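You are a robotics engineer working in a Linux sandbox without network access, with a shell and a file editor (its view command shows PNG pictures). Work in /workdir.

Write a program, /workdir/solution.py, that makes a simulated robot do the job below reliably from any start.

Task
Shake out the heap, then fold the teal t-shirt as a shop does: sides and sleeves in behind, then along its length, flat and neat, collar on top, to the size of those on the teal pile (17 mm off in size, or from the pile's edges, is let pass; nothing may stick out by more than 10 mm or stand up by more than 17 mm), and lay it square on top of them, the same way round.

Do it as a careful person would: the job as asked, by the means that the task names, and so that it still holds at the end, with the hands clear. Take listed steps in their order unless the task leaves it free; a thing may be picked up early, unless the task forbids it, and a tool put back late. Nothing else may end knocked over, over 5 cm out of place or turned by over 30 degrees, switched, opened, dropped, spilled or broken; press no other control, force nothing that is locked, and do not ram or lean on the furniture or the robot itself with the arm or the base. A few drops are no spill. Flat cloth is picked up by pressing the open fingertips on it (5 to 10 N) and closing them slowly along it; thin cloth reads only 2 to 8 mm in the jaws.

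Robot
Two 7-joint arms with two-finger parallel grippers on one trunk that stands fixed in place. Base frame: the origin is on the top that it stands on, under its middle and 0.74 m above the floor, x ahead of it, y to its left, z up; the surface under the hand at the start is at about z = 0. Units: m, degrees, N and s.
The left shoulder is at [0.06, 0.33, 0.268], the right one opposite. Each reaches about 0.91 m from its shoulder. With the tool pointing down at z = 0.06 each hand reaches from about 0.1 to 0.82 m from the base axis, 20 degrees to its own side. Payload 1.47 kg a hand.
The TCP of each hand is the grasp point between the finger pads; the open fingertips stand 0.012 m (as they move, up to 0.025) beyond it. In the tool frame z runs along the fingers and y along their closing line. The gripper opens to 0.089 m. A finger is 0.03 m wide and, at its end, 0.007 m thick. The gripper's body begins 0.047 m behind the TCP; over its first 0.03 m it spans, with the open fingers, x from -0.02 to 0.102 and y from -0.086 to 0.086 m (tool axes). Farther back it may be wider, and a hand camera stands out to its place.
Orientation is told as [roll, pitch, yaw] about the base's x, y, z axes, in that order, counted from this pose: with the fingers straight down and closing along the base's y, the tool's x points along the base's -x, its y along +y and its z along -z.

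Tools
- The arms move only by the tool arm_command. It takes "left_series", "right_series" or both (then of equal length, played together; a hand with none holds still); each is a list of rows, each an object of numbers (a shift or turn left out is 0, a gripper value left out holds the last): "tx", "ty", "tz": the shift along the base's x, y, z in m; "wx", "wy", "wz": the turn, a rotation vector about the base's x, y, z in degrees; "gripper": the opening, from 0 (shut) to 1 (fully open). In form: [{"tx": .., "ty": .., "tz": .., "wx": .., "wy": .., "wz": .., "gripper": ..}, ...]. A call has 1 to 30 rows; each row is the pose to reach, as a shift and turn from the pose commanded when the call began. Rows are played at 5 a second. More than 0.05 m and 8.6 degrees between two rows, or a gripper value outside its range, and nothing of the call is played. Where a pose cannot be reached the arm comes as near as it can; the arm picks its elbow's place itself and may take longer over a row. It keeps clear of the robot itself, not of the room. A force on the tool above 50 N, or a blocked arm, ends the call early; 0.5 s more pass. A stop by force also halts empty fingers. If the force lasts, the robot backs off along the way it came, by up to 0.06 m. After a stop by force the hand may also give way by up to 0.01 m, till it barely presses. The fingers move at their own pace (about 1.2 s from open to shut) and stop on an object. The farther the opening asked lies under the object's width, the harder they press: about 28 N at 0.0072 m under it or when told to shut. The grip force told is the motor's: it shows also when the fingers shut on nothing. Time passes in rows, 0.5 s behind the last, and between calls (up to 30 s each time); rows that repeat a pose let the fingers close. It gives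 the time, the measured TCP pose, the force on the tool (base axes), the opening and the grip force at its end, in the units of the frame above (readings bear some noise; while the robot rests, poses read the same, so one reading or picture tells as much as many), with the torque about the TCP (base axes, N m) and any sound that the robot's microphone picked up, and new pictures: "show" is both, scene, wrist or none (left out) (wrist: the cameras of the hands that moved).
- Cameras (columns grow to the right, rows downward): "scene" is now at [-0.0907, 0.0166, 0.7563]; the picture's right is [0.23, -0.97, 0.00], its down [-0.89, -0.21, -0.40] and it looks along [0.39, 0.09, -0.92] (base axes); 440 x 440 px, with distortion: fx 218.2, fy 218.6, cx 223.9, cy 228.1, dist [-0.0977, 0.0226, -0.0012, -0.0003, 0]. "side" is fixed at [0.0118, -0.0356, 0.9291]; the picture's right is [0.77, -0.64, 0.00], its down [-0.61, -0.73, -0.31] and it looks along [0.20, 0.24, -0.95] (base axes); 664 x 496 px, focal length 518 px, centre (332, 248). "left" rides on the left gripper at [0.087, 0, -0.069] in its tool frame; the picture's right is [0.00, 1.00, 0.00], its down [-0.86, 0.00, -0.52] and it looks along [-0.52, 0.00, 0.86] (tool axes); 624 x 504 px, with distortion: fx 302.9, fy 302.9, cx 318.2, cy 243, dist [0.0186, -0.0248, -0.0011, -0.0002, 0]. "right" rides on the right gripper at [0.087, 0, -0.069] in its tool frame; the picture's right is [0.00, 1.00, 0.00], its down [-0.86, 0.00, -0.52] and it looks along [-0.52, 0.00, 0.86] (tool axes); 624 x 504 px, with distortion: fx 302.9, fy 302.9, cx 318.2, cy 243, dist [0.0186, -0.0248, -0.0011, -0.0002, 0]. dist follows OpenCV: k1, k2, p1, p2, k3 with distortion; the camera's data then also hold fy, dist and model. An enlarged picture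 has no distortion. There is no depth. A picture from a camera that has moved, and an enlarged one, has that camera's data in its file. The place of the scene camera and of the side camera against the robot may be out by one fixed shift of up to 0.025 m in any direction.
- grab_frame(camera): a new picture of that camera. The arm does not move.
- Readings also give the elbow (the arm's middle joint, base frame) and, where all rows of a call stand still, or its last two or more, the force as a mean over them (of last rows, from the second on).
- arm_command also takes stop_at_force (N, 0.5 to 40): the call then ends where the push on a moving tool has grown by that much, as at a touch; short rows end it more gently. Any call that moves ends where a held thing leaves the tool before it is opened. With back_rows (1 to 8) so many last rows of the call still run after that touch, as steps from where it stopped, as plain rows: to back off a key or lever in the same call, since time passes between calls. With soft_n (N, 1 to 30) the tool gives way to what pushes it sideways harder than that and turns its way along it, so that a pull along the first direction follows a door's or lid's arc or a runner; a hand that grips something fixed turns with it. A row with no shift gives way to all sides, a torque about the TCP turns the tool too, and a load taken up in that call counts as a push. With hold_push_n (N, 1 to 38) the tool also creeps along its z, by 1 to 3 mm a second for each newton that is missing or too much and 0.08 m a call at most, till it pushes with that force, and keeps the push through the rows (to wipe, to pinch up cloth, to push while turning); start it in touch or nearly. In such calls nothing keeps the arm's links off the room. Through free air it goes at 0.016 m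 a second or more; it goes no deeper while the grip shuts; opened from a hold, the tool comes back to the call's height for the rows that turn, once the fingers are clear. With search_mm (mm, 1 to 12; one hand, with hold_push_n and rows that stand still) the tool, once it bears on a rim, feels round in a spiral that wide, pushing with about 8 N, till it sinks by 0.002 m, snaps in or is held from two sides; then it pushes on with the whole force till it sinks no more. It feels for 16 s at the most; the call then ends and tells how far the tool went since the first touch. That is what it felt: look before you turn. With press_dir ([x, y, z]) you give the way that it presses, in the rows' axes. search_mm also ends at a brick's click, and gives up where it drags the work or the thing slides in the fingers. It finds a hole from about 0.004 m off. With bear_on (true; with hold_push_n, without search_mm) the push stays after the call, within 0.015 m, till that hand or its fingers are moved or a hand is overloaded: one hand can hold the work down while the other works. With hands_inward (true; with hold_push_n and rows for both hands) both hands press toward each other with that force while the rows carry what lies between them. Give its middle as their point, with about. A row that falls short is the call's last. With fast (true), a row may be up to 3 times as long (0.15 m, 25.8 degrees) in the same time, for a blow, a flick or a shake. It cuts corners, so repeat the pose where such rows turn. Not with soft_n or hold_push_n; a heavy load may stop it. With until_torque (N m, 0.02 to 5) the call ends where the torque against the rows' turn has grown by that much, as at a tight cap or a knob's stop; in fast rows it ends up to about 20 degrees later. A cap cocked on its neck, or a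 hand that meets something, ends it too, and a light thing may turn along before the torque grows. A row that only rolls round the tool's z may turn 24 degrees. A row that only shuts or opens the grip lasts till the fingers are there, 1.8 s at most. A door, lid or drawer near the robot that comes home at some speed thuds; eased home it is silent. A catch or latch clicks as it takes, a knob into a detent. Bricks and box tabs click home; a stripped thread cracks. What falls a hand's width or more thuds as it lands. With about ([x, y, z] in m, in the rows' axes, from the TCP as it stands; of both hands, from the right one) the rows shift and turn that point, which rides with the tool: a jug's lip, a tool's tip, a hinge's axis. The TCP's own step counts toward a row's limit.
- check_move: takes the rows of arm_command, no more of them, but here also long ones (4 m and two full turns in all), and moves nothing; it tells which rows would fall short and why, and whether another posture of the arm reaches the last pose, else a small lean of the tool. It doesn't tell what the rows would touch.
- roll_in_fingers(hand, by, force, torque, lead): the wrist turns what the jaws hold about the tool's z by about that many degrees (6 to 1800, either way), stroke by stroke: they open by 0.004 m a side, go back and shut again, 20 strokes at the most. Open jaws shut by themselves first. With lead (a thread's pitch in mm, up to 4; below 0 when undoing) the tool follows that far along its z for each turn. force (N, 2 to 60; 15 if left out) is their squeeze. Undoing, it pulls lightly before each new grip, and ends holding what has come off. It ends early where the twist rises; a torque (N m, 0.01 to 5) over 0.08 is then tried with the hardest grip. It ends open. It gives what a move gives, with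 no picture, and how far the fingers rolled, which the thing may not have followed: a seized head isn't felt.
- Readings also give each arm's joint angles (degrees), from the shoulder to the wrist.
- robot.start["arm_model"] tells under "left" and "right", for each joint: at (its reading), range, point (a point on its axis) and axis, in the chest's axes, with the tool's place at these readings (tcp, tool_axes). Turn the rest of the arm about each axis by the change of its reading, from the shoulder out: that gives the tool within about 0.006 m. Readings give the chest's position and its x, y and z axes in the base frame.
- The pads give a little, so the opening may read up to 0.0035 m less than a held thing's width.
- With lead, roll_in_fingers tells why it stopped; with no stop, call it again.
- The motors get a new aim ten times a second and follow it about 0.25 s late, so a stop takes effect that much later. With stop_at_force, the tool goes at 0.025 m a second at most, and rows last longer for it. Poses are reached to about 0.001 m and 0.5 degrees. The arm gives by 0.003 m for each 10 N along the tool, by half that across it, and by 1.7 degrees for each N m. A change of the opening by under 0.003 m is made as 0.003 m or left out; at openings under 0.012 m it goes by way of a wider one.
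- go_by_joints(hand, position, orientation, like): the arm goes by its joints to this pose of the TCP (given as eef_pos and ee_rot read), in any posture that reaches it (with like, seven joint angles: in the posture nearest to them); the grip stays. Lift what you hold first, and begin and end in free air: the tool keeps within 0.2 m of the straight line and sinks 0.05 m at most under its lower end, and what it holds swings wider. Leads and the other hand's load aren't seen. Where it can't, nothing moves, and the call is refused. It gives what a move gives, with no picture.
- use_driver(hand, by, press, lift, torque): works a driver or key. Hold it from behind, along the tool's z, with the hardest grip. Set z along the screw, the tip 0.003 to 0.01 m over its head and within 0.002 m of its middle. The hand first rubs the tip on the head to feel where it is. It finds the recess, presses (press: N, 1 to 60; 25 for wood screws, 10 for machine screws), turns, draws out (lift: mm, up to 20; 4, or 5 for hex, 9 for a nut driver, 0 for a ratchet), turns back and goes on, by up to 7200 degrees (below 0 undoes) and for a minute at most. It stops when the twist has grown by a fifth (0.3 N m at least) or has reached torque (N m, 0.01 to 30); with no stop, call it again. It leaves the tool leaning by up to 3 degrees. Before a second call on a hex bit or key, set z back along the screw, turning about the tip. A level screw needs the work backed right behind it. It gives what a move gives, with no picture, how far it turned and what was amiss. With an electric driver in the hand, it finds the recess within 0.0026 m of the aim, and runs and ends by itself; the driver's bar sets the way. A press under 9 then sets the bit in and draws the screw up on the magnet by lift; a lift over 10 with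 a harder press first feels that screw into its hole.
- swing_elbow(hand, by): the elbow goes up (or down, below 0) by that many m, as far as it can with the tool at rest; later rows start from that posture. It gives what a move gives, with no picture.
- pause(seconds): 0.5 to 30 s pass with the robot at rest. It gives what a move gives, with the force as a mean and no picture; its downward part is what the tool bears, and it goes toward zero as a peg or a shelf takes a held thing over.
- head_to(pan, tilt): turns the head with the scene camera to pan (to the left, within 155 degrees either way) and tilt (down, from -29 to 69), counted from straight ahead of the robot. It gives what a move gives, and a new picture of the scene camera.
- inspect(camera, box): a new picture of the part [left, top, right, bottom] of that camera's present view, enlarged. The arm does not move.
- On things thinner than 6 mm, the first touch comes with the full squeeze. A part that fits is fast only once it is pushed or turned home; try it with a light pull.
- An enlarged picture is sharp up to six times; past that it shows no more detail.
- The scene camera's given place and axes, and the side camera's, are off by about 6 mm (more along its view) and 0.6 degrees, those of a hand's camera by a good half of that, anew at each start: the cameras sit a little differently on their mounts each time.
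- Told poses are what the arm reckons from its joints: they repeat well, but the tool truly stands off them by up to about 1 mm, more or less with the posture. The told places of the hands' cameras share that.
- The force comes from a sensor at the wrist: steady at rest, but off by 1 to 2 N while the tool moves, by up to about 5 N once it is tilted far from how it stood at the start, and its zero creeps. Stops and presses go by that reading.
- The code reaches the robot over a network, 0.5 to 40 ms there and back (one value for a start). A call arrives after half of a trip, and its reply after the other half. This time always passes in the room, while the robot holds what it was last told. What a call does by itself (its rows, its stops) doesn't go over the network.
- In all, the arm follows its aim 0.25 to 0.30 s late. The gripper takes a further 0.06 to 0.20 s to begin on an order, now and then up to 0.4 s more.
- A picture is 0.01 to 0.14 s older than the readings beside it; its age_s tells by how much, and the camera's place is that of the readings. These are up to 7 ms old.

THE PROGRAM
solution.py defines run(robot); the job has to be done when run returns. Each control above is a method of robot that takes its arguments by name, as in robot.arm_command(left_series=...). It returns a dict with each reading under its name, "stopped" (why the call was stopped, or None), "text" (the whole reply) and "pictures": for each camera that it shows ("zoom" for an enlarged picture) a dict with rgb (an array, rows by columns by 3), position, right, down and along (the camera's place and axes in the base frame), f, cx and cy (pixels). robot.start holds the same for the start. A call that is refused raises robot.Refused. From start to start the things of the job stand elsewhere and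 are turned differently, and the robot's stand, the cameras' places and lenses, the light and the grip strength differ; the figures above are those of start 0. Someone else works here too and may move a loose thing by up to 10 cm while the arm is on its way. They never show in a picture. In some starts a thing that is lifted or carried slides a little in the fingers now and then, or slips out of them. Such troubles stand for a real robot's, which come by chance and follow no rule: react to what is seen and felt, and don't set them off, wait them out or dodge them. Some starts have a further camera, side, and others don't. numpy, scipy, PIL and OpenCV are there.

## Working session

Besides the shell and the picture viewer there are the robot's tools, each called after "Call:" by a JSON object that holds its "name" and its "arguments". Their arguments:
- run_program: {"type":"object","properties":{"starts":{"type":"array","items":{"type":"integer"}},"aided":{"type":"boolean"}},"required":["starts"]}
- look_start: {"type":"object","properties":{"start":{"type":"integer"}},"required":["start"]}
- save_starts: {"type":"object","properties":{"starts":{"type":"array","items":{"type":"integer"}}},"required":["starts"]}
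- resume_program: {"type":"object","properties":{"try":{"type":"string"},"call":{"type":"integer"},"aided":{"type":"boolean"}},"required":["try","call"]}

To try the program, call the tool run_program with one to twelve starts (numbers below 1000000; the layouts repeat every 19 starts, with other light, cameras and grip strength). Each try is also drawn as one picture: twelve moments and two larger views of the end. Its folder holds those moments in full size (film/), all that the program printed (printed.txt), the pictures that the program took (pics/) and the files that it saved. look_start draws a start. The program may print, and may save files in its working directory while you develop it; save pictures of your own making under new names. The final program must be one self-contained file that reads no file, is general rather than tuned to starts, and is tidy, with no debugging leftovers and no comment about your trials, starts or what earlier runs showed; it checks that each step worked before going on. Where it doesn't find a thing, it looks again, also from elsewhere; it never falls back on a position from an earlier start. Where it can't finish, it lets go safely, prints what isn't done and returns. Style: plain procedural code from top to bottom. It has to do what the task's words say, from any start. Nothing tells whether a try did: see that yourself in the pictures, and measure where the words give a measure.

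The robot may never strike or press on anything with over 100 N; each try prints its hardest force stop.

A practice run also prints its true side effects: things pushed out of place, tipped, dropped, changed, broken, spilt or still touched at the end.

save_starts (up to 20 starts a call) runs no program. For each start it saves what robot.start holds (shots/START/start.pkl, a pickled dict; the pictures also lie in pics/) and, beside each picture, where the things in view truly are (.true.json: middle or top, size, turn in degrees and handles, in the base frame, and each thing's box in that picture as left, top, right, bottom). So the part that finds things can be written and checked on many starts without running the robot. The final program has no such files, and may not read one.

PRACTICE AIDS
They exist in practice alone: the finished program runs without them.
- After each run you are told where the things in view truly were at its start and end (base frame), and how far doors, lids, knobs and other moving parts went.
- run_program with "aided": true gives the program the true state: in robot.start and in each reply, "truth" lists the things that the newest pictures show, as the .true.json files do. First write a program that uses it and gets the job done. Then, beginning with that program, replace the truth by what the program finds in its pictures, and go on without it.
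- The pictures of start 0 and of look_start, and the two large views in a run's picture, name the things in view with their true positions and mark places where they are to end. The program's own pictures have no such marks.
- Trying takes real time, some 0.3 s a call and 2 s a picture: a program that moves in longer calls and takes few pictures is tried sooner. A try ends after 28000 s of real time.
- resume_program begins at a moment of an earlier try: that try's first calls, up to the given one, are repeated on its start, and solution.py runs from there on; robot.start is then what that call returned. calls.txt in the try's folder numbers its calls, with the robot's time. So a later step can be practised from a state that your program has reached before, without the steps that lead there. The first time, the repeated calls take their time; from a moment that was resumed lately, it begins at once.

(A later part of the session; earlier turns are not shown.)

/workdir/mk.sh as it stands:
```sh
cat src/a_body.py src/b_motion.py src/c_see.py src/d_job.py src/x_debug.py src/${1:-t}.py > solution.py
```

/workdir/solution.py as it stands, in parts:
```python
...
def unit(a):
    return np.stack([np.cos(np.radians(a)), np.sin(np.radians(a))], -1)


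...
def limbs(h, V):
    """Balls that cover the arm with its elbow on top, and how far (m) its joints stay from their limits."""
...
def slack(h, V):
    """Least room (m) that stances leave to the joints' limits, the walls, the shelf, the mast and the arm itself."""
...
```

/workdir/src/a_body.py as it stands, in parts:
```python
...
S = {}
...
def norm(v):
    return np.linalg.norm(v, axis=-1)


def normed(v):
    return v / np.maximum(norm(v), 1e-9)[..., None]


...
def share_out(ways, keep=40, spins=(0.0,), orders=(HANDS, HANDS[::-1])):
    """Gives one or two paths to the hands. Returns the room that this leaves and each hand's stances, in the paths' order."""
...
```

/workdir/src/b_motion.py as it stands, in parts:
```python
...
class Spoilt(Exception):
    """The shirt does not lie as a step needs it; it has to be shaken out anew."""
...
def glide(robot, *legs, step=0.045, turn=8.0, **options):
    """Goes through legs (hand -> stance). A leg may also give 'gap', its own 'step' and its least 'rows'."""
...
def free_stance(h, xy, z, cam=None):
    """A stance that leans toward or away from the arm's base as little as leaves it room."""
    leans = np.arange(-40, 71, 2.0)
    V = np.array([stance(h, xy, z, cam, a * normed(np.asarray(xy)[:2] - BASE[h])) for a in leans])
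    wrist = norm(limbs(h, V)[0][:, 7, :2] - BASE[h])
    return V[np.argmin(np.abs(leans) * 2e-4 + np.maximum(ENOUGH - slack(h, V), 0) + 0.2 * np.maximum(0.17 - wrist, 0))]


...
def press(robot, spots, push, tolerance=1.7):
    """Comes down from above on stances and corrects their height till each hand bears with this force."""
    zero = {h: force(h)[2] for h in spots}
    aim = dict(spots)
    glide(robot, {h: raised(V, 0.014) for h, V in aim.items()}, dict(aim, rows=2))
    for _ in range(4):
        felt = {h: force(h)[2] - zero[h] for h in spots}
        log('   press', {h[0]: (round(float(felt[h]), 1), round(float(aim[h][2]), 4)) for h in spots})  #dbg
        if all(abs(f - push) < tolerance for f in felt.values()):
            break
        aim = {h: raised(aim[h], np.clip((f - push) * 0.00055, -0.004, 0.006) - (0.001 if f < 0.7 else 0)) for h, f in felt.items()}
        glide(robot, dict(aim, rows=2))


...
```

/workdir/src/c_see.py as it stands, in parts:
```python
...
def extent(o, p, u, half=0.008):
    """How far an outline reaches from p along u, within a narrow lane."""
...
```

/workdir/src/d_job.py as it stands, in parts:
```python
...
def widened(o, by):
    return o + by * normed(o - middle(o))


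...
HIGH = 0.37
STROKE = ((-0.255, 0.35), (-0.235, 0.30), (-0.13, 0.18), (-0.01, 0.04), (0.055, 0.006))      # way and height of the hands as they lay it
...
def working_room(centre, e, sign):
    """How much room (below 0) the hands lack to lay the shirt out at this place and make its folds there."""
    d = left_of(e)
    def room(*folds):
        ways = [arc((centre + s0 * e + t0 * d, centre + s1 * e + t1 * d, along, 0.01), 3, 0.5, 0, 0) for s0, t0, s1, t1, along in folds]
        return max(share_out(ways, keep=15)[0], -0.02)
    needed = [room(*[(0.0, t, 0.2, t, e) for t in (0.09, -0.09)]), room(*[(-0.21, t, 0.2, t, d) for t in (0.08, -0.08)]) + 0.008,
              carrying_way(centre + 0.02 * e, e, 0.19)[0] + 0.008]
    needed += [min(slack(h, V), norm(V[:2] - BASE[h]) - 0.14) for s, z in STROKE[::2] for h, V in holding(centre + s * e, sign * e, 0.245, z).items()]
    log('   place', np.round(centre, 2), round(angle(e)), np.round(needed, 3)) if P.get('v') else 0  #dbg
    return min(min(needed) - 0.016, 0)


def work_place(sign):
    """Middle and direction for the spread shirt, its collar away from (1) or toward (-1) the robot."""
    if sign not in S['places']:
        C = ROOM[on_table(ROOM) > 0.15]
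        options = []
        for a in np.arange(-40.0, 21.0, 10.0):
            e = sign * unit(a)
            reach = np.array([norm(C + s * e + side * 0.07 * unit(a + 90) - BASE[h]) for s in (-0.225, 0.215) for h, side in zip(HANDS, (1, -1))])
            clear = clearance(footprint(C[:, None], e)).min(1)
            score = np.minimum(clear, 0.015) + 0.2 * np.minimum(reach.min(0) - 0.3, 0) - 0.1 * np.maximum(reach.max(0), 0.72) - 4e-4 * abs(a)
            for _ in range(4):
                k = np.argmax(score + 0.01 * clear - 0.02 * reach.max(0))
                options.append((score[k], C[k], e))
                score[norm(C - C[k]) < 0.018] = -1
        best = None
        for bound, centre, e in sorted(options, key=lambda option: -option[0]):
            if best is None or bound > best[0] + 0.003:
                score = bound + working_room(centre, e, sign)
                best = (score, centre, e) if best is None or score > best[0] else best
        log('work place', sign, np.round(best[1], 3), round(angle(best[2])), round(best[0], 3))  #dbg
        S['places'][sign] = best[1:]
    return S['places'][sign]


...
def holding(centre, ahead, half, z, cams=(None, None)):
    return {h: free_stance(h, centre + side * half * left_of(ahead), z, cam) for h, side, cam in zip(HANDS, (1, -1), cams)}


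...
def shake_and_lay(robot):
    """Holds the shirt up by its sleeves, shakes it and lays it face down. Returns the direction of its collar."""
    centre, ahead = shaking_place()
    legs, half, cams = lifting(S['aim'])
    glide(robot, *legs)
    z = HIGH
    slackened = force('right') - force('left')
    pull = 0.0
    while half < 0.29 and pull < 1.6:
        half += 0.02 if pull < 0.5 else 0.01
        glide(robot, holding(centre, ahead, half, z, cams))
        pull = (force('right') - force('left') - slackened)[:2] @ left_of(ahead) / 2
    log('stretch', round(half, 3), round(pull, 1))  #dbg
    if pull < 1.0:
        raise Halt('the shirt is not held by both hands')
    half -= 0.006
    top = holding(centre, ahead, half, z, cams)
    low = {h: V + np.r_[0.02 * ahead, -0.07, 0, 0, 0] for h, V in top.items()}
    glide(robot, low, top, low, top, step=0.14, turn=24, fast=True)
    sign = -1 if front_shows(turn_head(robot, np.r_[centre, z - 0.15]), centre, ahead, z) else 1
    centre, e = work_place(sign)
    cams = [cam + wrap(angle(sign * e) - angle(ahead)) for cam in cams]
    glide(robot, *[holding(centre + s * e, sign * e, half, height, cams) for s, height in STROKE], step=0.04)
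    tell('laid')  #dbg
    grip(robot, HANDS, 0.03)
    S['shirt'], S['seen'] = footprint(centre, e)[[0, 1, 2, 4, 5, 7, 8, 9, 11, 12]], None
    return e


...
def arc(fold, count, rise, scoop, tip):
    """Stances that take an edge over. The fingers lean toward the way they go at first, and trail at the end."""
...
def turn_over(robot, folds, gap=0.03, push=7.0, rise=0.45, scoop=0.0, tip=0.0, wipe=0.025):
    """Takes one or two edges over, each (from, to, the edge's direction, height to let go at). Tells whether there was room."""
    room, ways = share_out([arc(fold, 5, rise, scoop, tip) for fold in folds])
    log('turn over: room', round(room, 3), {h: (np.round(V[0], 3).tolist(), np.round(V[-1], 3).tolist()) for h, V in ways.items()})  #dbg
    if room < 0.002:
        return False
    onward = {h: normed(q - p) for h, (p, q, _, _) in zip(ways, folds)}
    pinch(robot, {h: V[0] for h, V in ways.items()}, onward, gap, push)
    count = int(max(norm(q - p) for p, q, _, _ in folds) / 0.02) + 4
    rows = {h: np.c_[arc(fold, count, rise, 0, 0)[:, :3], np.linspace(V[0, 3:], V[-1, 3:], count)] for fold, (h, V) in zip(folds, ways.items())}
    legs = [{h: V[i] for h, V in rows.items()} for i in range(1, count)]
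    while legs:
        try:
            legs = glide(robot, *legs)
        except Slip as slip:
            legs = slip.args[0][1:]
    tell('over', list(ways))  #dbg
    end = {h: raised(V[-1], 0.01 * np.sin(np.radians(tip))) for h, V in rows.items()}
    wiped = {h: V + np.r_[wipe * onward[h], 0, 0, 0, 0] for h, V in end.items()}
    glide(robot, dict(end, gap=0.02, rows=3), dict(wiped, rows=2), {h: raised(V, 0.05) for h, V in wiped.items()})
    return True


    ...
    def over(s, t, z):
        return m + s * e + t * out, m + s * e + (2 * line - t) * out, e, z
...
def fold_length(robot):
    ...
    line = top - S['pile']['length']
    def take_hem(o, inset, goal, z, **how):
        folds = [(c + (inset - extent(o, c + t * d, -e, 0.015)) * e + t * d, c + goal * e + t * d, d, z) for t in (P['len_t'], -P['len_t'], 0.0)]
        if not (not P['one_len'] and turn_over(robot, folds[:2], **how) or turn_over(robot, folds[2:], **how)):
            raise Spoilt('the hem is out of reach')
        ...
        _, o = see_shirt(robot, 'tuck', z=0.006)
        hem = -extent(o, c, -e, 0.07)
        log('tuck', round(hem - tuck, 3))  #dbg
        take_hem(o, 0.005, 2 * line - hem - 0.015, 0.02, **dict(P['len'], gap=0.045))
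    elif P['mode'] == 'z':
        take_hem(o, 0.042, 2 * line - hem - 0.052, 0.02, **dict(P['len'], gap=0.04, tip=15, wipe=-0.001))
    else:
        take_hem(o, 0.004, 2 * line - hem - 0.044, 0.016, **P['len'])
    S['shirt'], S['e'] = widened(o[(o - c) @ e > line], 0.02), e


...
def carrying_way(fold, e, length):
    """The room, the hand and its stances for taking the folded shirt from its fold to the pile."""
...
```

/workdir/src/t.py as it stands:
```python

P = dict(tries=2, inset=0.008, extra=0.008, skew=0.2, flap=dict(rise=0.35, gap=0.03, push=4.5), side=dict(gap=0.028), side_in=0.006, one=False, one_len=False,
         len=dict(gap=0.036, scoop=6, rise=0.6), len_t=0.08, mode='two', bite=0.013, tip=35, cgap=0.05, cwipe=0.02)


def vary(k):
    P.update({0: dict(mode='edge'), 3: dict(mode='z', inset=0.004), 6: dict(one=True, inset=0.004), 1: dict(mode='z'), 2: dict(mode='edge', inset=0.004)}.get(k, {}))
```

```bash
cd /workdir
python3 - <<'E'
def sub(f,a,b,n=1):
    s=open(f).read(); assert s.count(a)>=1,(f,a); open(f,'w').write(s.replace(a,b) if n==0 else s.replace(a,b,n))
A,B,C,D='src/a_body.py','src/b_motion.py','src/c_see.py','src/d_job.py'
s=open(D).read()
i=s.index("    def take_hem("); j=s.index("    S['shirt'], S['e'] = widened(o[(o - c) @ e > line]")
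s=s[:i]+'''    def over(t):
        s = 0.004 - extent(o, c + t * d, -e, 0.015)
        return c + s * e + t * d, c + (2 * line - s - P['len_c']) * e + t * d, d, 0.016
    if not (not P['one_len'] and turn_over(robot, [over(0.06), over(-0.06)], **P['len']) or turn_over(robot, [over(0.0)], **P['len'])):
        raise Spoilt('the hem is out of reach')
'''+s[j:]
s=s.replace("room(*[(-0.21, t, 0.2, t, d) for t in (0.08, -0.08)]) + 0.008,\n              carrying_way(centre + 0.02 * e, e, 0.19)","room(*[(-0.22, t, 0.17, t, d) for t in (0.06, -0.06)]) + 0.008,\n              carrying_way(centre - 0.02 * e, e, 0.22)")
s=s.replace("""    room, ways = share_out([arc(fold, 5, rise, scoop, tip) for fold in folds])
""","""    ways = [arc(fold, 5, rise, scoop, tip) for fold in folds]
    room, ways = share_out([np.vstack([V, V[-1] + np.r_[wipe * normed(V[-1, :2] - V[0, :2]), 0, 0, 0, 0]]) for V in ways])
""").replace("if room < 0.002:\n        return False","if room < 0.002 * len(folds):\n        return False")
s=s.replace("""    glide(robot, *[holding(centre + s * e, sign * e, half, height, cams) for s, height in STROKE], step=0.04)""",
"""    glide(robot, *[holding(centre + s * e, sign * e, half, height, cams) for s, height in ((-0.1, HIGH),) + STROKE], step=0.04)""")
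open(D,'w').write(s)
open('src/t.py','w').write('''

P = dict(tries=2, inset=0.008, extra=0.008, skew=0.2, flap=dict(rise=0.35, gap=0.03, push=4.5), side=dict(gap=0.028), side_in=0.006, one=False, one_len=False,
         len=dict(gap=0.036, scoop=6, rise=0.6), len_c=0.04, bite=0.013, tip=35, cgap=0.05, cwipe=0.02)


def vary(k):
    P.update({0: dict(len_c=0.025), 3: dict(inset=0.004, tip=25), 6: dict(one=True, inset=0.004, one_len=True), 2: dict(inset=0.004), 10: dict(one_len=True, tip=45)}.get(k, {}))
''')
E
sh mk.sh; python3 dev/fake.py 3 1 | grep -v "press\|pinched\|^over\|relief" | cut -c1-220 > /tmp/o1 & python3 dev/fake.py 2 -1 | grep -v "press\|pinched\|^over\|relief" | cut -c1-220; wait; cat /tmp/o1
```

```text
shirt [array([ 0.25, -0.11]), array([0.5, 0.3])] [np.True_, np.False_] 0 
pile {'centre': [0.221, -0.096], 'up': [-0.867, 0.498], 'length': 0.227, 'width': 0.18, 'top': 0.04, 'disc': [0.245, -0.109]} 150.1
pile {'centre': [0.22, -0.096], 'up': [-0.867, 0.499], 'length': 0.231, 'width': 0.183, 'top': 0.036, 'disc': [0.245, -0.11]} 150.1
== spread 11.7
   place [0.49 0.28] -30 [0.025 0.032 0.023 0.027 0.035 0.063 0.069 0.076 0.07 ]
work place 1 [0.49 0.28] -30 -0.071
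both ends: room 0.018 {'left': [0.38, 0.32, 0.0, -20.44, 0.0, 0.0], 'right': [0.59, 0.24, 0.0, 39.97, 22.99, 19.27]}
stretch 0.24 2.6
   place [0.47 0.31] 150 [0.025 0.022 0.021 0.028 0.028 0.035 0.09  0.074 0.07 ]
work place -1 [0.47 0.31] 150 -0.071
laid t 34.6 | l [0.539, 0.54, 0.031] F0.0 gap 0.0035 q[-57, -31, 19, 122, 10, 88, 139] | r [0.305, 0.135, 0.031] F0.0 gap 0.0035 q[42, 18, 4, 87, -1, 74, -133]
== open_collar 35.3
first 150 width 0.321 lengths [0.328 0.328] [0.407 0.408] dark [0.061, 0.065] text 0 area 0.1162
turn over: room 0.025 {'right': ([0.423, 0.234, 0.001, 138.69, -0.0, 0.0], [0.263, 0.325, 0.004, 138.69, -7.511, 6.601]), 'left': ([0.513, 0.39, 0.001, -18.69, 0.0, 0.0], [0.353, 0.481, 0.004, -18.69, 0.0, 0.0])}
== fold_sides 50.2
open 150 width 0.322 lengths [0.408 0.407] 0.43 sleeves [0.249 0.249] area 0.145
side 0.092 [0.068, 0.069, 0.069, 0.07, 0.127, 0.154, 0.078] 0.157
turn over: room -0.242 {'left': ([0.303, 0.135, 0.001, -30.0, 0.0, 0.0], [0.459, 0.404, 0.01, -30.0, 0.0, 0.0]), 'right': ([0.595, 0.059, 0.001, -30.0, 0.0, 0.0], [0.67, 0.189, 0.008, -30.0, 43.301, -25.0])}
turn over: room 0.025 {'left': ([0.303, 0.135, 0.001, -30.0, 0.0, 0.0], [0.459, 0.404, 0.01, -30.0, 0.0, 0.0])}
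side 0.092 [-0.002, -0.002, -0.002, -0.002, -0.001, -0.001, -0.002] -0.001
side 0.093 [np.float64(0.067), np.float64(0.067), np.float64(0.067), np.float64(0.067), np.float64(0.127), np.float64(0.153), np.float64(0.077)] 0.154
turn over: room -0.401 {'left': ([0.538, 0.54, 0.001, -30.0, 0.0, -0.0], [0.385, 0.276, 0.01, -30.0, 0.0, 0.0]), 'right': ([0.749, 0.327, 0.001, -30.0, 34.641, -20.0], [0.675, 0.199, 0.008, -30.0, 34.641, -20.0])}
turn over: room 0.025 {'left': ([0.538, 0.54, 0.001, -30.0, 0.0, -0.0], [0.385, 0.276, 0.01, -30.0, 0.0, 0.0])}
side 0.093 [np.float64(-0.001), np.float64(-0.001), np.float64(-0.001), np.float64(-0.001), np.float64(-0.001), np.float64(-0.001), np.float64(-0.001)] -0.0
== fold_length 81.3
strip widths [0.182 0.182 0.182 0.182 0.182] length 0.43
turn over: room 0.024 {'right': ([0.657, 0.133, 0.001, 60.0, 14.804, 37.641], [0.331, 0.321, 0.016, 60.0, 10.0, 17.321]), 'left': ([0.716, 0.238, 0.001, 60.0, -5.196, 3.0], [0.392, 0.425, 0.016, 60.0, -15.0, -25.981])}
== carry 92.8
packet 0.245 0.182 fill 0.941 150.0
pile {'centre': [0.221, -0.096], 'up': [-0.867, 0.498], 'length': 0.229, 'width': 0.182, 'top': 0.036, 'disc': [0.245, -0.11]} 150.2
carry left 0.008 [0.53, 0.276, 0.001, 60.0, 0.0, 0.0] [0.316, -0.151, 0.046, -119.838, -30.36, 17.414]
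down t 122.5 | l [0.324, -0.155, 0.07] F0.0 gap 0.005 q[-57, -31, 19, 122, 10, 88, 139]
      ROOM [-0.002  0.042  0.004] 122.5 ['run', 'work', 'carry', 'carry', 'glide']
== neaten 124.8
end t 154.1 | l [0.377, 0.513, 0.225] F0.0 gap 0.089 q[-57, -31, 19, 122, 10, 88, 139] | r [0.425, -0.349, 0.225] F0.0 gap 0.089 q[42, 18, 4, 87, -1, 74, -133]
 calls 68 cpu 7.552112853
shirt [array([0.16, 0.05]), array([0.02, 0.53])] [np.False_, np.False_] 0 
pile {'centre': [0.089, 0.509], 'up': [0.998, -0.068], 'length': 0.226, 'width': 0.18, 'top': 0.04, 'disc': [0.062, 0.511]} -3.9
pile {'centre': [0.091, 0.508], 'up': [0.998, -0.068], 'length': 0.229, 'width': 0.183, 'top': 0.036, 'disc': [0.062, 0.51]} -3.9
== spread 11.7
   place [0.44 0.  ] 0 [0.022 0.021 0.011 0.011 0.01  0.088 0.028 0.055 0.055]
   place [0.46 0.  ] 0 [0.02  0.025 0.011 0.028 0.012 0.102 0.026 0.058 0.058]
   place [ 0.46 -0.02] 0 [0.017 0.023 0.011 0.039 0.014 0.107 0.027 0.059 0.058]
   place [0.42 0.  ] 0 [ 0.025  0.017  0.011 -0.005 -0.005  0.075  0.026  0.051  0.051]
work place 1 [0.46 0.  ] 0 -0.062
both ends: room -0.027 {'right': [0.07, -0.01, 0.0, 37.62, -31.68, -24.42], 'left': [0.25, 0.13, 0.0, 36.71, -8.02, -5.98]}
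draw left [0.473 0.296] 0.025 1
stretch 0.245 3.5
      ROOM [ 0.059 -0.003  0.286] 44.600000000000016 ['work', 'spread', 'lay', 'shake_and_lay', 'glide']
laid t 49.7 | l [0.515, 0.239, 0.031] F-3.2281089273219046e-16 gap 0.0035 q[-57, -37, 39, 127, 22, 83, 152] | r [0.515, -0.239, 0.03] F3.2281089273219046e-16 gap 0.0035 q[27, 4, 9, 94, 0, 81, -142]
== open_collar 50.4
first 0 width 0.32 lengths [0.33 0.33] [0.412 0.411] dark [0.064, 0.066] text 0 area 0.1171
turn over: room 0.004 {'left': ([0.463, 0.091, 0.001, -11.31, 29.417, -5.883], [0.651, 0.09, 0.004, -11.31, 29.417, -5.883]), 'right': ([0.463, -0.089, 0.001, 11.31, 0.0, 0.0], [0.651, -0.09, 0.004, 11.31, 29.417, 5.883]
      ROOM [0.003 0.003 0.053] 62.20000000000002 ['work', 'open_collar', 'turn', 'turn_over', 'glide']
== fold_sides 64.1
open 0 width 0.32 lengths [0.409 0.409] 0.43 sleeves [0.248 0.248] area 0.1452
side 0.091 [0.069, 0.069, 0.069, 0.071, 0.127, 0.154, 0.08] 0.157
turn over: room 0.025 {'left': ([0.517, 0.234, 0.001, -0.0, 0.0, -0.0], [0.517, -0.076, 0.01, -0.0, 0.0, 0.0]), 'right': ([0.227, 0.154, 0.001, 0.0, 0.0, 0.0], [0.227, 0.004, 0.008, 0.0, 0.0, 0.0])}
side 0.091 [-0.001, -0.001, -0.001, -0.001, -0.001, -0.001, -0.001] -0.001
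side 0.093 [np.float64(0.067), np.float64(0.067), np.float64(0.067), np.float64(0.069), np.float64(0.125), np.float64(0.152), np.float64(0.076)] 0.155
turn over: room 0.025 {'right': ([0.519, -0.234, 0.001, 0.0, 0.0, 0.0], [0.519, 0.074, 0.01, 0.0, 0.0, 0.0]), 'left': ([0.228, -0.154, 0.001, -0.0, 0.0, 0.0], [0.228, -0.006, 0.008, -0.0, 0.0, 0.0])}
side 0.093 [np.float64(-0.002), np.float64(-0.002), np.float64(-0.002), np.float64(-0.002), np.float64(-0.002), np.float64(-0.002), np.float64(-0.002)] -0.002
== fold_length 96.2
strip widths [0.18 0.18 0.18 0.18 0.18] length 0.428
turn over: room -0.0 {'left': ([0.212, 0.059, 0.001, 90.0, 6.0, -20.0], [0.587, 0.059, 0.016, 90.0, 0.0, -20.0]), 'right': ([0.212, -0.061, 0.001, -90.0, 6.0, 20.0], [0.587, -0.061, 0.016, -90.0, -0.0, 10.0])}
turn over: room 0.025 {'right': ([0.212, -0.001, 0.001, 90.0, 6.0, 0.0], [0.587, -0.001, 0.016, 90.0, 0.0, 0.0])}
== carry 107.9
packet 0.242 0.176 fill 0.963 0.0
pile {'centre': [0.089, 0.508], 'up': [0.998, -0.068], 'length': 0.227, 'width': 0.182, 'top': 0.036, 'disc': [0.062, 0.509]} -3.9
carry left 0.002 [0.393, -0.001, 0.001, -90.0, 0.0, 0.0] [-0.019, 0.515, 0.046, 86.112, 33.496, -23.325]
      ROOM [-0.004  0.048  0.287] 134.10000000000002 ['run', 'work', 'carry', 'carry', 'glide']
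down t 138.4 | l [-0.029, 0.511, 0.074] F0.0 gap 0.005 q[-57, -37, 39, 127, 22, 83, 152]
== neaten 140.7
end t 165.0 | l [0.377, 0.513, 0.225] F0.0 gap 0.089 q[-57, -37, 39, 127, 22, 83, 152] | r [0.425, -0.349, 0.225] F0.0 gap 0.089 q[27, 4, 9, 94, 0, 81, -142]
 calls 73 cpu 8.215300560000001
```

```bash
cd /workdir && cat > /tmp/t.py <<'E'
import numpy as np
g={}; exec(open('/workdir/solution.py').read(),g); globals().update(g)
S['edges']=[(unit(a),o,w) for a,o,w in((0,.73,True),(180,.08,False),(-90,.46,True))]
for cam in (110,90,60,0,-60,-90):
    W=[holding(np.array([.45+s,0]),unit(0),.24,z,(cam,cam))['right'] for s,z in ((-0.1,HIGH),)+STROKE]
    V=np.concatenate([np.linspace(a,b,5) for a,b in zip(W,W[1:])])
    P_,j=limbs('right',V); s=slack('right',V); k=s.argmin()
    print(cam,[int(np.hypot(*w[4:])*np.sign(w[4])) for w in W],round(s.min(),3),k,round(j[k],3),np.round(P_[k,[3,7,11]],2).tolist())
E
python3 /tmp/t.py
```

```text
110 [9, -38, -36, -9, 0, 0] -0.003 2 0.094 [[0.26, -0.15, 0.46], [0.25, -0.24, 0.64], [-0.05, -0.38, 0.54]]
90 [9, -38, -38, -7, 0, 0] -0.005 2 0.118 [[0.28, -0.15, 0.45], [0.25, -0.24, 0.64], [-0.05, -0.38, 0.54]]
60 [9, -38, -38, -9, 0, 0] -0.005 2 0.138 [[0.32, -0.16, 0.45], [0.25, -0.24, 0.65], [-0.05, -0.39, 0.54]]
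0 [11, 26, -38, -11, 0, 0] -0.067 6 -0.013 [[0.28, -0.25, 0.45], [0.11, -0.3, 0.59], [-0.16, -0.46, 0.43]]
-60 [11, -38, -38, -9, 0, 0] -0.003 2 0.093 [[0.33, -0.3, 0.47], [0.25, -0.24, 0.64], [-0.05, -0.39, 0.54]]
-90 [9, -38, -38, -7, 0, 0] -0.005 2 0.057 [[0.29, -0.32, 0.48], [0.25, -0.24, 0.64], [-0.05, -0.38, 0.54]]
```

```bash
cd /workdir && python3 - <<'E'
def sub(f,a,b,n=1):
    s=open(f).read(); assert s.count(a)>=1,(f,a); open(f,'w').write(s.replace(a,b) if n==0 else s.replace(a,b,n))
A,B,C,D='src/a_body.py','src/b_motion.py','src/c_see.py','src/d_job.py'
sub(B,"0.2 * np.maximum(0.17 - wrist, 0)","0.6 * np.maximum(0.15 - wrist, 0)")
sub(D,"((-0.1, HIGH),) + STROKE","((-0.1, 0.355),) + STROKE")
sub(D,"room(*[(0.0, t, 0.2, t, e) for t in (0.09, -0.09)]), room(*[(-0.22, t, 0.17, t, d) for t in (0.06, -0.06)]) + 0.008","room(*[(0.0, t, 0.215, t, e) for t in (0.09, -0.09)]), room(*[(-0.22, t, 0.17, t, d) for t in (0.068, -0.068)]) + 0.008")
sub(D,"""              carrying_way(centre - 0.02 * e, e, 0.22)[0] + 0.008]""","""              carrying_way(centre - 0.02 * e, e, 0.22)[0] + 0.016]""")
sub(D,"score[norm(C - C[k]) < 0.018] = -1","score[norm(C - C[k]) < 0.018 * (a != 0) + 0.002] = -1")
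sub(D,"for _ in range(4):\n                k = np.argmax(score","for _ in range(5):\n                k = np.argmax(score")
sub(D,"[over(0.06), over(-0.06)]","[over(0.068), over(-0.068)]")
E
sh mk.sh; python3 dev/fake.py 3 1 | grep -v "press\|pinched\|^over\|relief\|^side" | cut -c1-150 > /tmp/o1 & python3 dev/fake.py 0 -1 | grep -v "press\|pinched\|^over\|relief\|^side" | cut -c1-150; wait; cat /tmp/o1
```

```text
shirt [array([0.16, 0.08]), array([0.19, 0.64])] [np.False_, np.False_] 0 
pile {'centre': [0.12, 0.521], 'up': [0.988, -0.156], 'length': 0.226, 'width': 0.18, 'top': 0.04, 'disc': [0.094, 0.525]} -9.0
pile {'centre': [0.121, 0.52], 'up': [0.988, -0.156], 'length': 0.23, 'width': 0.183, 'top': 0.036, 'disc': [0.093, 0.524]} -9.0
== spread 10.3
   place [0.44 0.  ] 0 [0.02  0.022 0.027 0.011 0.01  0.088 0.028 0.055 0.055]
   place [0.45 0.  ] 0 [0.019 0.024 0.027 0.02  0.012 0.095 0.026 0.057 0.057]
   place [ 0.45 -0.01] 0 [0.018 0.023 0.027 0.025 0.014 0.097 0.026 0.057 0.056]
work place 1 [ 0.45 -0.01] 0 -0.059
both ends: room -0.029 {'right': [0.07, -0.01, 0.0, 37.81, -31.6, -24.52], 'left': [0.24, 0.13, 0.0, 38.28, -7.85, -6.19]}
draw left [0.466 0.301] 0.025 1
stretch 0.236 1.7
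   place [0.43 0.  ] -180 [0.025 0.028 0.029 0.029 0.029 0.064 0.057 0.038 0.038]
work place -1 [0.43 0.  ] -180 -0.057
laid t 46.2 | l [0.375, 0.23, 0.031] F-1.181868783138146e-16 gap 0.0035 q[82, -51, -41, 120, -31, 100, -133] | r [0.375, -0.23, 0.03] F1.1818687831381
== open_collar 46.9
first -180 width 0.32 lengths [0.33 0.33] [0.411 0.411] dark [0.065, 0.065] text 0 area 0.1171
turn over: room 0.025 {'right': ([0.429, -0.09, 0.001, -11.31, 0.0, -0.0], [0.242, -0.09, 0.004, -11.31, 0.0, 0.0]), 'left': ([0.429, 0.09, 0.001, 11.
== fold_sides 60.6
open -180 width 0.32 lengths [0.41  0.409] 0.43 sleeves [0.248 0.248] area 0.1457
turn over: room 0.024 {'right': ([0.373, -0.234, 0.001, 0.0, 0.0, 0.0], [0.373, 0.076, 0.01, 0.0, 20.0, 0.0]), 'left': ([0.666, -0.154, 0.001, -180.0,
turn over: room 0.025 {'left': ([0.375, 0.234, 0.001, 0.0, 0.0, 0.0], [0.375, -0.074, 0.01, 0.0, 30.0, 0.0]), 'right': ([0.665, 0.154, 0.001, 180.0, 3
== fold_length 104.3
strip widths [0.18 0.18 0.18 0.18 0.18] length 0.428
turn over: room -0.015 {'right': ([0.681, -0.067, 0.001, 90.0, -6.0, -10.0], [0.307, -0.067, 0.016, 90.0, -0.0, -10.0]), 'left': ([0.681, 0.069, 0.001
turn over: room -0.015 {'left': ([0.681, 0.001, 0.001, -90.0, -6.0, -0.0], [0.307, 0.001, 0.016, -90.0, 0.0, 0.0])}
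!! Spoilt the hem is out of reach
== spread 104.3
both ends: room 0.025 {'left': [0.27, -0.05, 0.0, 13.74, 0.0, 0.0], 'right': [0.67, 0.08, 0.0, -8.84, 39.52, -6.15]}
stretch 0.24 2.9
laid t 126.0 | l [0.375, 0.234, 0.031] F-4.270088556250555e-16 gap 0.0035 q[82, -51, -41, 120, -31, 100, -133] | r [0.375, -0.234, 0.031] F4.270088556
== open_collar 126.7
first -180 width 0.32 lengths [0.33 0.33] [0.411 0.411] dark [0.065, 0.065] text 0 area 0.1171
turn over: room 0.025 {'right': ([0.429, -0.09, 0.001, -11.31, 0.0, -0.0], [0.242, -0.09, 0.004, -11.31, 0.0, 0.0]), 'left': ([0.429, 0.09, 0.001, 11.
== fold_sides 139.8
open -180 width 0.32 lengths [0.41  0.409] 0.43 sleeves [0.248 0.248] area 0.1457
turn over: room 0.024 {'right': ([0.373, -0.234, 0.001, 0.0, 0.0, 0.0], [0.373, 0.076, 0.01, 0.0, 20.0, 0.0]), 'left': ([0.666, -0.154, 0.001, -180.0,
turn over: room 0.025 {'left': ([0.375, 0.234, 0.001, 0.0, 0.0, 0.0], [0.375, -0.074, 0.01, 0.0, 30.0, 0.0]), 'right': ([0.665, 0.154, 0.001, 180.0, 3
== fold_length 183.5
strip widths [0.18 0.18 0.18 0.18 0.18] length 0.428
turn over: room -0.015 {'right': ([0.681, -0.067, 0.001, 90.0, -6.0, -10.0], [0.307, -0.067, 0.016, 90.0, -0.0, -10.0]), 'left': ([0.681, 0.069, 0.001
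turn over: room -0.015 {'left': ([0.681, 0.001, 0.001, -90.0, -6.0, -0.0], [0.307, 0.001, 0.016, -90.0, 0.0, 0.0])}
!! Spoilt the hem is out of reach
end t 186.8 | l [0.377, 0.513, 0.225] F0.0 gap 0.089 q[82, -51, -41, 120, -31, 100, -133] | r [0.425, -0.349, 0.225] F0.0 gap 0.089 q[6, 8, 25, 100, -
 calls 84 cpu 8.969516828
shirt [array([0.16, 0.05]), array([0.02, 0.53])] [np.False_, np.False_] 0 
pile {'centre': [0.089, 0.509], 'up': [0.998, -0.068], 'length': 0.226, 'width': 0.18, 'top': 0.04, 'disc': [0.062, 0.511]} -3.9
pile {'centre': [0.091, 0.508], 'up': [0.998, -0.068], 'length': 0.229, 'width': 0.183, 'top': 0.036, 'disc': [0.062, 0.51]} -3.9
== spread 11.7
   place [0.44 0.  ] 0 [0.02  0.022 0.019 0.011 0.01  0.088 0.028 0.055 0.055]
   place [0.45 0.  ] 0 [0.019 0.024 0.019 0.02  0.012 0.095 0.026 0.057 0.057]
   place [ 0.45 -0.01] 0 [0.018 0.023 0.019 0.025 0.014 0.097 0.026 0.057 0.056]
work place 1 [ 0.45 -0.01] 0 -0.059
both ends: room -0.027 {'right': [0.07, -0.01, 0.0, 37.62, -31.68, -24.42], 'left': [0.25, 0.13, 0.0, 36.71, -8.02, -5.98]}
draw left [0.473 0.296] 0.025 1
stretch 0.245 3.5
      ROOM [0.057 0.002 0.292] 44.600000000000016 ['work', 'spread', 'lay', 'shake_and_lay', 'glide']
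laid t 49.7 | l [0.505, 0.229, 0.031] F-3.2281089273219046e-16 gap 0.0035 q[-57, -37, 39, 127, 22, 83, 152] | r [0.505, -0.249, 0.03] F3.2281089273219
== open_collar 50.4
first 0 width 0.32 lengths [0.33 0.33] [0.412 0.411] dark [0.065, 0.063] text 0 area 0.1171
turn over: room 0.01 {'left': ([0.453, 0.081, 0.001, -11.31, 9.806, -1.961], [0.641, 0.08, 0.004, -11.31, 19.612, -3.922]), 'right': ([0.453, -0.099, 
== fold_sides 64.1
open 0 width 0.32 lengths [0.409 0.409] 0.43 sleeves [0.248 0.248] area 0.1452
turn over: room 0.025 {'left': ([0.507, 0.224, 0.001, 0.0, 0.0, 0.0], [0.507, -0.086, 0.01, 0.0, 0.0, 0.0]), 'right': ([0.217, 0.144, 0.001, 0.0, 0.0,
turn over: room 0.025 {'right': ([0.509, -0.244, 0.001, 0.0, 0.0, 0.0], [0.509, 0.064, 0.01, 0.0, 0.0, 0.0]), 'left': ([0.218, -0.164, 0.001, -0.0, 0.
== fold_length 96.2
strip widths [0.18 0.18 0.18 0.18 0.18] length 0.428
turn over: room -0.001 {'left': ([0.202, 0.057, 0.001, 90.0, 6.0, -20.0], [0.577, 0.057, 0.016, 90.0, 0.0, -20.0]), 'right': ([0.202, -0.079, 0.001, 9
turn over: room 0.025 {'right': ([0.202, -0.011, 0.001, 90.0, 6.0, 0.0], [0.577, -0.011, 0.016, 90.0, 0.0, 0.0])}
== carry 107.9
packet 0.242 0.176 fill 0.963 0.0
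pile {'centre': [0.089, 0.508], 'up': [0.998, -0.068], 'length': 0.227, 'width': 0.182, 'top': 0.036, 'disc': [0.062, 0.509]} -3.9
carry left 0.002 [0.383, -0.011, 0.001, -90.0, 0.0, 0.0] [-0.019, 0.515, 0.046, 86.112, 33.496, -23.325]
      ROOM [-0.004  0.048  0.287] 134.10000000000002 ['run', 'work', 'carry', 'carry', 'glide']
down t 138.4 | l [-0.029, 0.511, 0.074] F0.0 gap 0.005 q[-57, -37, 39, 127, 22, 83, 152]
== neaten 140.7
end t 165.0 | l [0.377, 0.513, 0.225] F0.0 gap 0.089 q[-57, -37, 39, 127, 22, 83, 152] | r [0.425, -0.349, 0.225] F0.0 gap 0.089 q[27, 4, 9, 94, 0, 81
 calls 73 cpu 8.917533741
```

```bash
cd /workdir && sed -i 's/c-.31\*e/c-.28*e/g' dev/fake.py && (python3 dev/fake.py 3 1 | grep "turn over\|!!\|Trace\|ROOM\|^end" | cut -c1-150 > /tmp/o1 & python3 dev/fake.py 0 -1 | grep "turn over\|!!\|Trace\|ROOM\|^end" | cut -c1-150; wait; cat /tmp/o1)
```

```text
turn over: room 0.025 {'right': ([0.399, -0.09, 0.001, -11.31, -9.806, 1.961], [0.212, -0.09, 0.004, -11.31, -19.612, 3.922]), 'left': ([0.399, 0.09, 
turn over: room 0.025 {'right': ([0.343, -0.234, 0.001, 0.0, 0.0, 0.0], [0.343, 0.076, 0.01, 0.0, 10.0, 0.0]), 'left': ([0.636, -0.154, 0.001, -180.0,
turn over: room 0.024 {'left': ([0.345, 0.234, 0.001, 0.0, 0.0, 0.0], [0.345, -0.074, 0.01, 0.0, 10.0, 0.0]), 'right': ([0.635, 0.154, 0.001, 180.0, 2
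turn over: room 0.015 {'right': ([0.651, -0.067, 0.001, -90.0, -6.0, -0.0], [0.277, -0.067, 0.016, -90.0, 0.0, 0.0]), 'left': ([0.651, 0.069, 0.001, 9
end t 168.6 | l [0.377, 0.513, 0.225] F0.0 gap 0.089 q[82, -51, -41, 120, -31, 100, -133] | r [0.425, -0.349, 0.225] F0.0 gap 0.089 q[6, 8, 25, 100, -
      ROOM [0.057 0.002 0.292] 44.600000000000016 ['work', 'spread', 'lay', 'shake_and_lay', 'glide']
turn over: room 0.003 {'left': ([0.483, 0.081, 0.001, -11.31, 9.806, -1.961], [0.671, 0.08, 0.004, -11.31, 29.417, -5.883]), 'right': ([0.483, -0.099,
!! Spoilt the shoulders are out of reach
      ROOM [0.057 0.003 0.219] 66.40000000000002 ['work', 'spread', 'lay', 'shake_and_lay', 'glide']
turn over: room 0.003 {'left': ([0.483, 0.08, 0.001, -11.31, 9.806, -1.961], [0.672, 0.08, 0.004, -11.31, 29.417, -5.883]), 'right': ([0.483, -0.1, 0.
!! Spoilt the shoulders are out of reach
end t 79.6 | l [0.377, 0.513, 0.225] F0.0 gap 0.089 q[-57, -37, 39, 127, 22, 83, 152] | r [0.425, -0.349, 0.225] F0.0 gap 0.089 q[27, 4, 9, 94, 0, 81,
```

Call:
{"name": "run_program", "arguments": {"starts": [0,6,3,10,1,2]}}

```text
start 0: the program ran to its end; ended at 178 s after 84 calls; force stops 0; side effects: none; picture: runs/020_start0/film.png
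truly, at the start (base frame, m): teal t-shirt middle [0.169, 0.057, 0.032], its own corners (two of the hem, then the upper outer ends) [[0.165, 0.136, 0.001], [0.174, 0.064, 0.001], [0.071, 0.008, 0.001], [0.246, 0.112, 0.001]], the middle of its top edge [0.147, -0.027, 0.005], 20% lying open
truly, at the end (base frame, m): teal t-shirt middle [0.576, -0.051, 0.005], its own corners (two of the hem, then the upper outer ends) [[0.378, 0.12, 0.003], [0.363, -0.192, 0.01], [0.619, -0.288, 0.005], [0.668, 0.159, 0.007]], the middle of its top edge [0.629, -0.065, 0.012], 76% lying open; folded teal t-shirt middle [0.129, 0.545, 0.031], turned -105.0 degrees; folded teal t-shirt middle [0.139, 0.545, 0.01], turned -108.0 degrees; duster middle [0.281, 0.764, 0.018], its own corners [[0.374, 0.816, 0.005], [0.371, 0.729, 0.01], [0.189, 0.758, 0.001], [0.242, 0.85, 0.001]], 25% lying open

start 6: the program ran to its end; ended at 136 s after 63 calls; force stops 0; side effects: none; picture: runs/020_start6/film.png
truly, at the start (base frame, m): teal t-shirt middle [0.169, 0.057, 0.032], its own corners (two of the hem, then the upper outer ends) [[0.165, 0.136, 0.001], [0.174, 0.064, 0.001], [0.071, 0.008, 0.001], [0.246, 0.112, 0.001]], the middle of its top edge [0.147, -0.027, 0.005], 20% lying open
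truly, at the end (base frame, m): teal t-shirt middle [0.418, 0.038, 0.008], its own corners (two of the hem, then the upper outer ends) [[0.254, 0.187, 0.003], [0.243, -0.107, 0.009], [0.499, -0.204, 0.009], [0.515, 0.197, 0.013]], the middle of its top edge [0.381, 0.013, 0.011], 60% lying open; duster middle [0.281, 0.764, 0.018], its own corners [[0.374, 0.816, 0.005], [0.371, 0.729, 0.01], [0.189, 0.758, 0.001], [0.242, 0.85, 0.001]], 25% lying open; folded teal t-shirt middle [0.096, 0.555, 0.031], turned -98.0 degrees; folded teal t-shirt middle [0.106, 0.552, 0.01], turned -101.0 degrees

start 3: the program ran to its end; ended at 129 s after 63 calls; force stops 0; side effects: none; picture: runs/020_start3/film.png
truly, at the start (base frame, m): teal t-shirt middle [0.151, 0.063, 0.032], its own corners (two of the hem, then the upper outer ends) [[0.155, -0.016, 0.001], [0.146, 0.056, 0.001], [0.249, 0.112, 0.001], [0.074, 0.008, 0.001]], the middle of its top edge [0.173, 0.147, 0.005], 20% lying open; folded teal t-shirt middle [0.089, 0.508, 0.031], turned -95.0 degrees
truly, at the end (base frame, m): teal t-shirt middle [0.649, -0.008, 0.009], its own corners (two of the hem, then the upper outer ends) [[0.464, -0.139, 0.002], [0.491, 0.161, 0.005], [0.667, 0.186, 0.004], [0.629, -0.224, 0.013]], the middle of its top edge [0.661, -0.023, 0.006], 60% lying open; duster middle [0.281, 0.764, 0.018], its own corners [[0.375, 0.816, 0.005], [0.372, 0.729, 0.01], [0.19, 0.757, 0.001], [0.243, 0.85, 0.001]], 25% lying open; folded teal t-shirt middle [0.089, 0.508, 0.031], turned -95.0 degrees; folded teal t-shirt middle [0.099, 0.507, 0.01], turned -97.0 degrees

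start 10: the program ran to its end; ended at 124 s after 58 calls; force stops 0; side effects: none; picture: runs/020_start10/film.png
truly, at the start (base frame, m): teal t-shirt middle [0.151, 0.063, 0.032], its own corners (two of the hem, then the upper outer ends) [[0.155, -0.016, 0.001], [0.146, 0.056, 0.001], [0.249, 0.112, 0.001], [0.074, 0.008, 0.001]], the middle of its top edge [0.173, 0.147, 0.005], 20% lying open; folded teal t-shirt middle [0.14, 0.526, 0.031], turned -96.0 degrees; folded teal t-shirt middle [0.149, 0.524, 0.01], turned -98.0 degrees
truly, at the end (base frame, m): teal t-shirt middle [0.417, 0.009, 0.006], its own corners (two of the hem, then the upper outer ends) [[0.214, -0.131, 0.002], [0.242, 0.171, 0.002], [0.473, 0.24, 0.004], [0.487, -0.242, 0.005]], the middle of its top edge [0.422, 0.003, 0.006], 69% lying open; folded teal t-shirt middle [0.14, 0.526, 0.031], turned -96.0 degrees; folded teal t-shirt middle [0.149, 0.524, 0.01], turned -98.0 degrees; duster middle [0.281, 0.764, 0.018], its own corners [[0.375, 0.816, 0.005], [0.372, 0.729, 0.01], [0.19, 0.757, 0.001], [0.243, 0.85, 0.001]], 25% lying open

start 1: the program ran to its end; ended at 132 s after 62 calls; force stops 0; side effects: none; picture: runs/020_start1/film.png
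truly, at the start (base frame, m): teal t-shirt middle [0.485, 0.274, 0.032], its own corners (two of the hem, then the upper outer ends) [[0.538, 0.333, 0.001], [0.493, 0.276, 0.001], [0.381, 0.309, 0.001], [0.578, 0.259, 0.001]], the middle of its top edge [0.41, 0.231, 0.005], 20% lying open; folded teal t-shirt middle [0.264, -0.012, 0.031], turned 64.0 degrees; folded teal t-shirt middle [0.25, -0.012, 0.01], turned 61.0 degrees
truly, at the end (base frame, m): teal t-shirt middle [0.471, 0.264, 0.008], its own corners (two of the hem, then the upper outer ends) [[0.473, 0.071, 0.008], [0.615, 0.289, 0.007], [0.52, 0.52, 0.004], [0.4, 0.082, 0.014]], the middle of its top edge [0.536, 0.281, 0.006], 55% lying open; folded teal t-shirt middle [0.252, -0.015, 0.031], turned 64.0 degrees; folded teal t-shirt middle [0.248, -0.013, 0.01], turned 61.0 degrees

start 2: the program ran to its end; ended at 196 s after 90 calls; force stops 0; side effects: none; picture: runs/020_start2/film.png
truly, at the start (base frame, m): teal t-shirt middle [0.476, 0.292, 0.032], its own corners (two of the hem, then the upper outer ends) [[0.424, 0.232, 0.001], [0.468, 0.29, 0.001], [0.581, 0.257, 0.001], [0.383, 0.307, 0.001]], the middle of its top edge [0.551, 0.335, 0.005], 20% lying open; folded teal t-shirt middle [0.222, -0.096, 0.031], turned 59.0 degrees; folded teal t-shirt middle [0.206, -0.097, 0.01], turned 57.0 degrees
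truly, at the end (base frame, m): teal t-shirt middle [0.51, 0.322, 0.009], its own corners (two of the hem, then the upper outer ends) [[0.345, 0.322, 0.003], [0.446, 0.056, 0.012], [0.34, 0.362, 0.002], [0.617, 0.41, 0.006]], the middle of its top edge [0.569, 0.472, 0.003], 50% lying open; folded teal t-shirt middle [0.222, -0.096, 0.031], turned 59.0 degrees; folded teal t-shirt middle [0.206, -0.097, 0.01], turned 57.0 degrees
```

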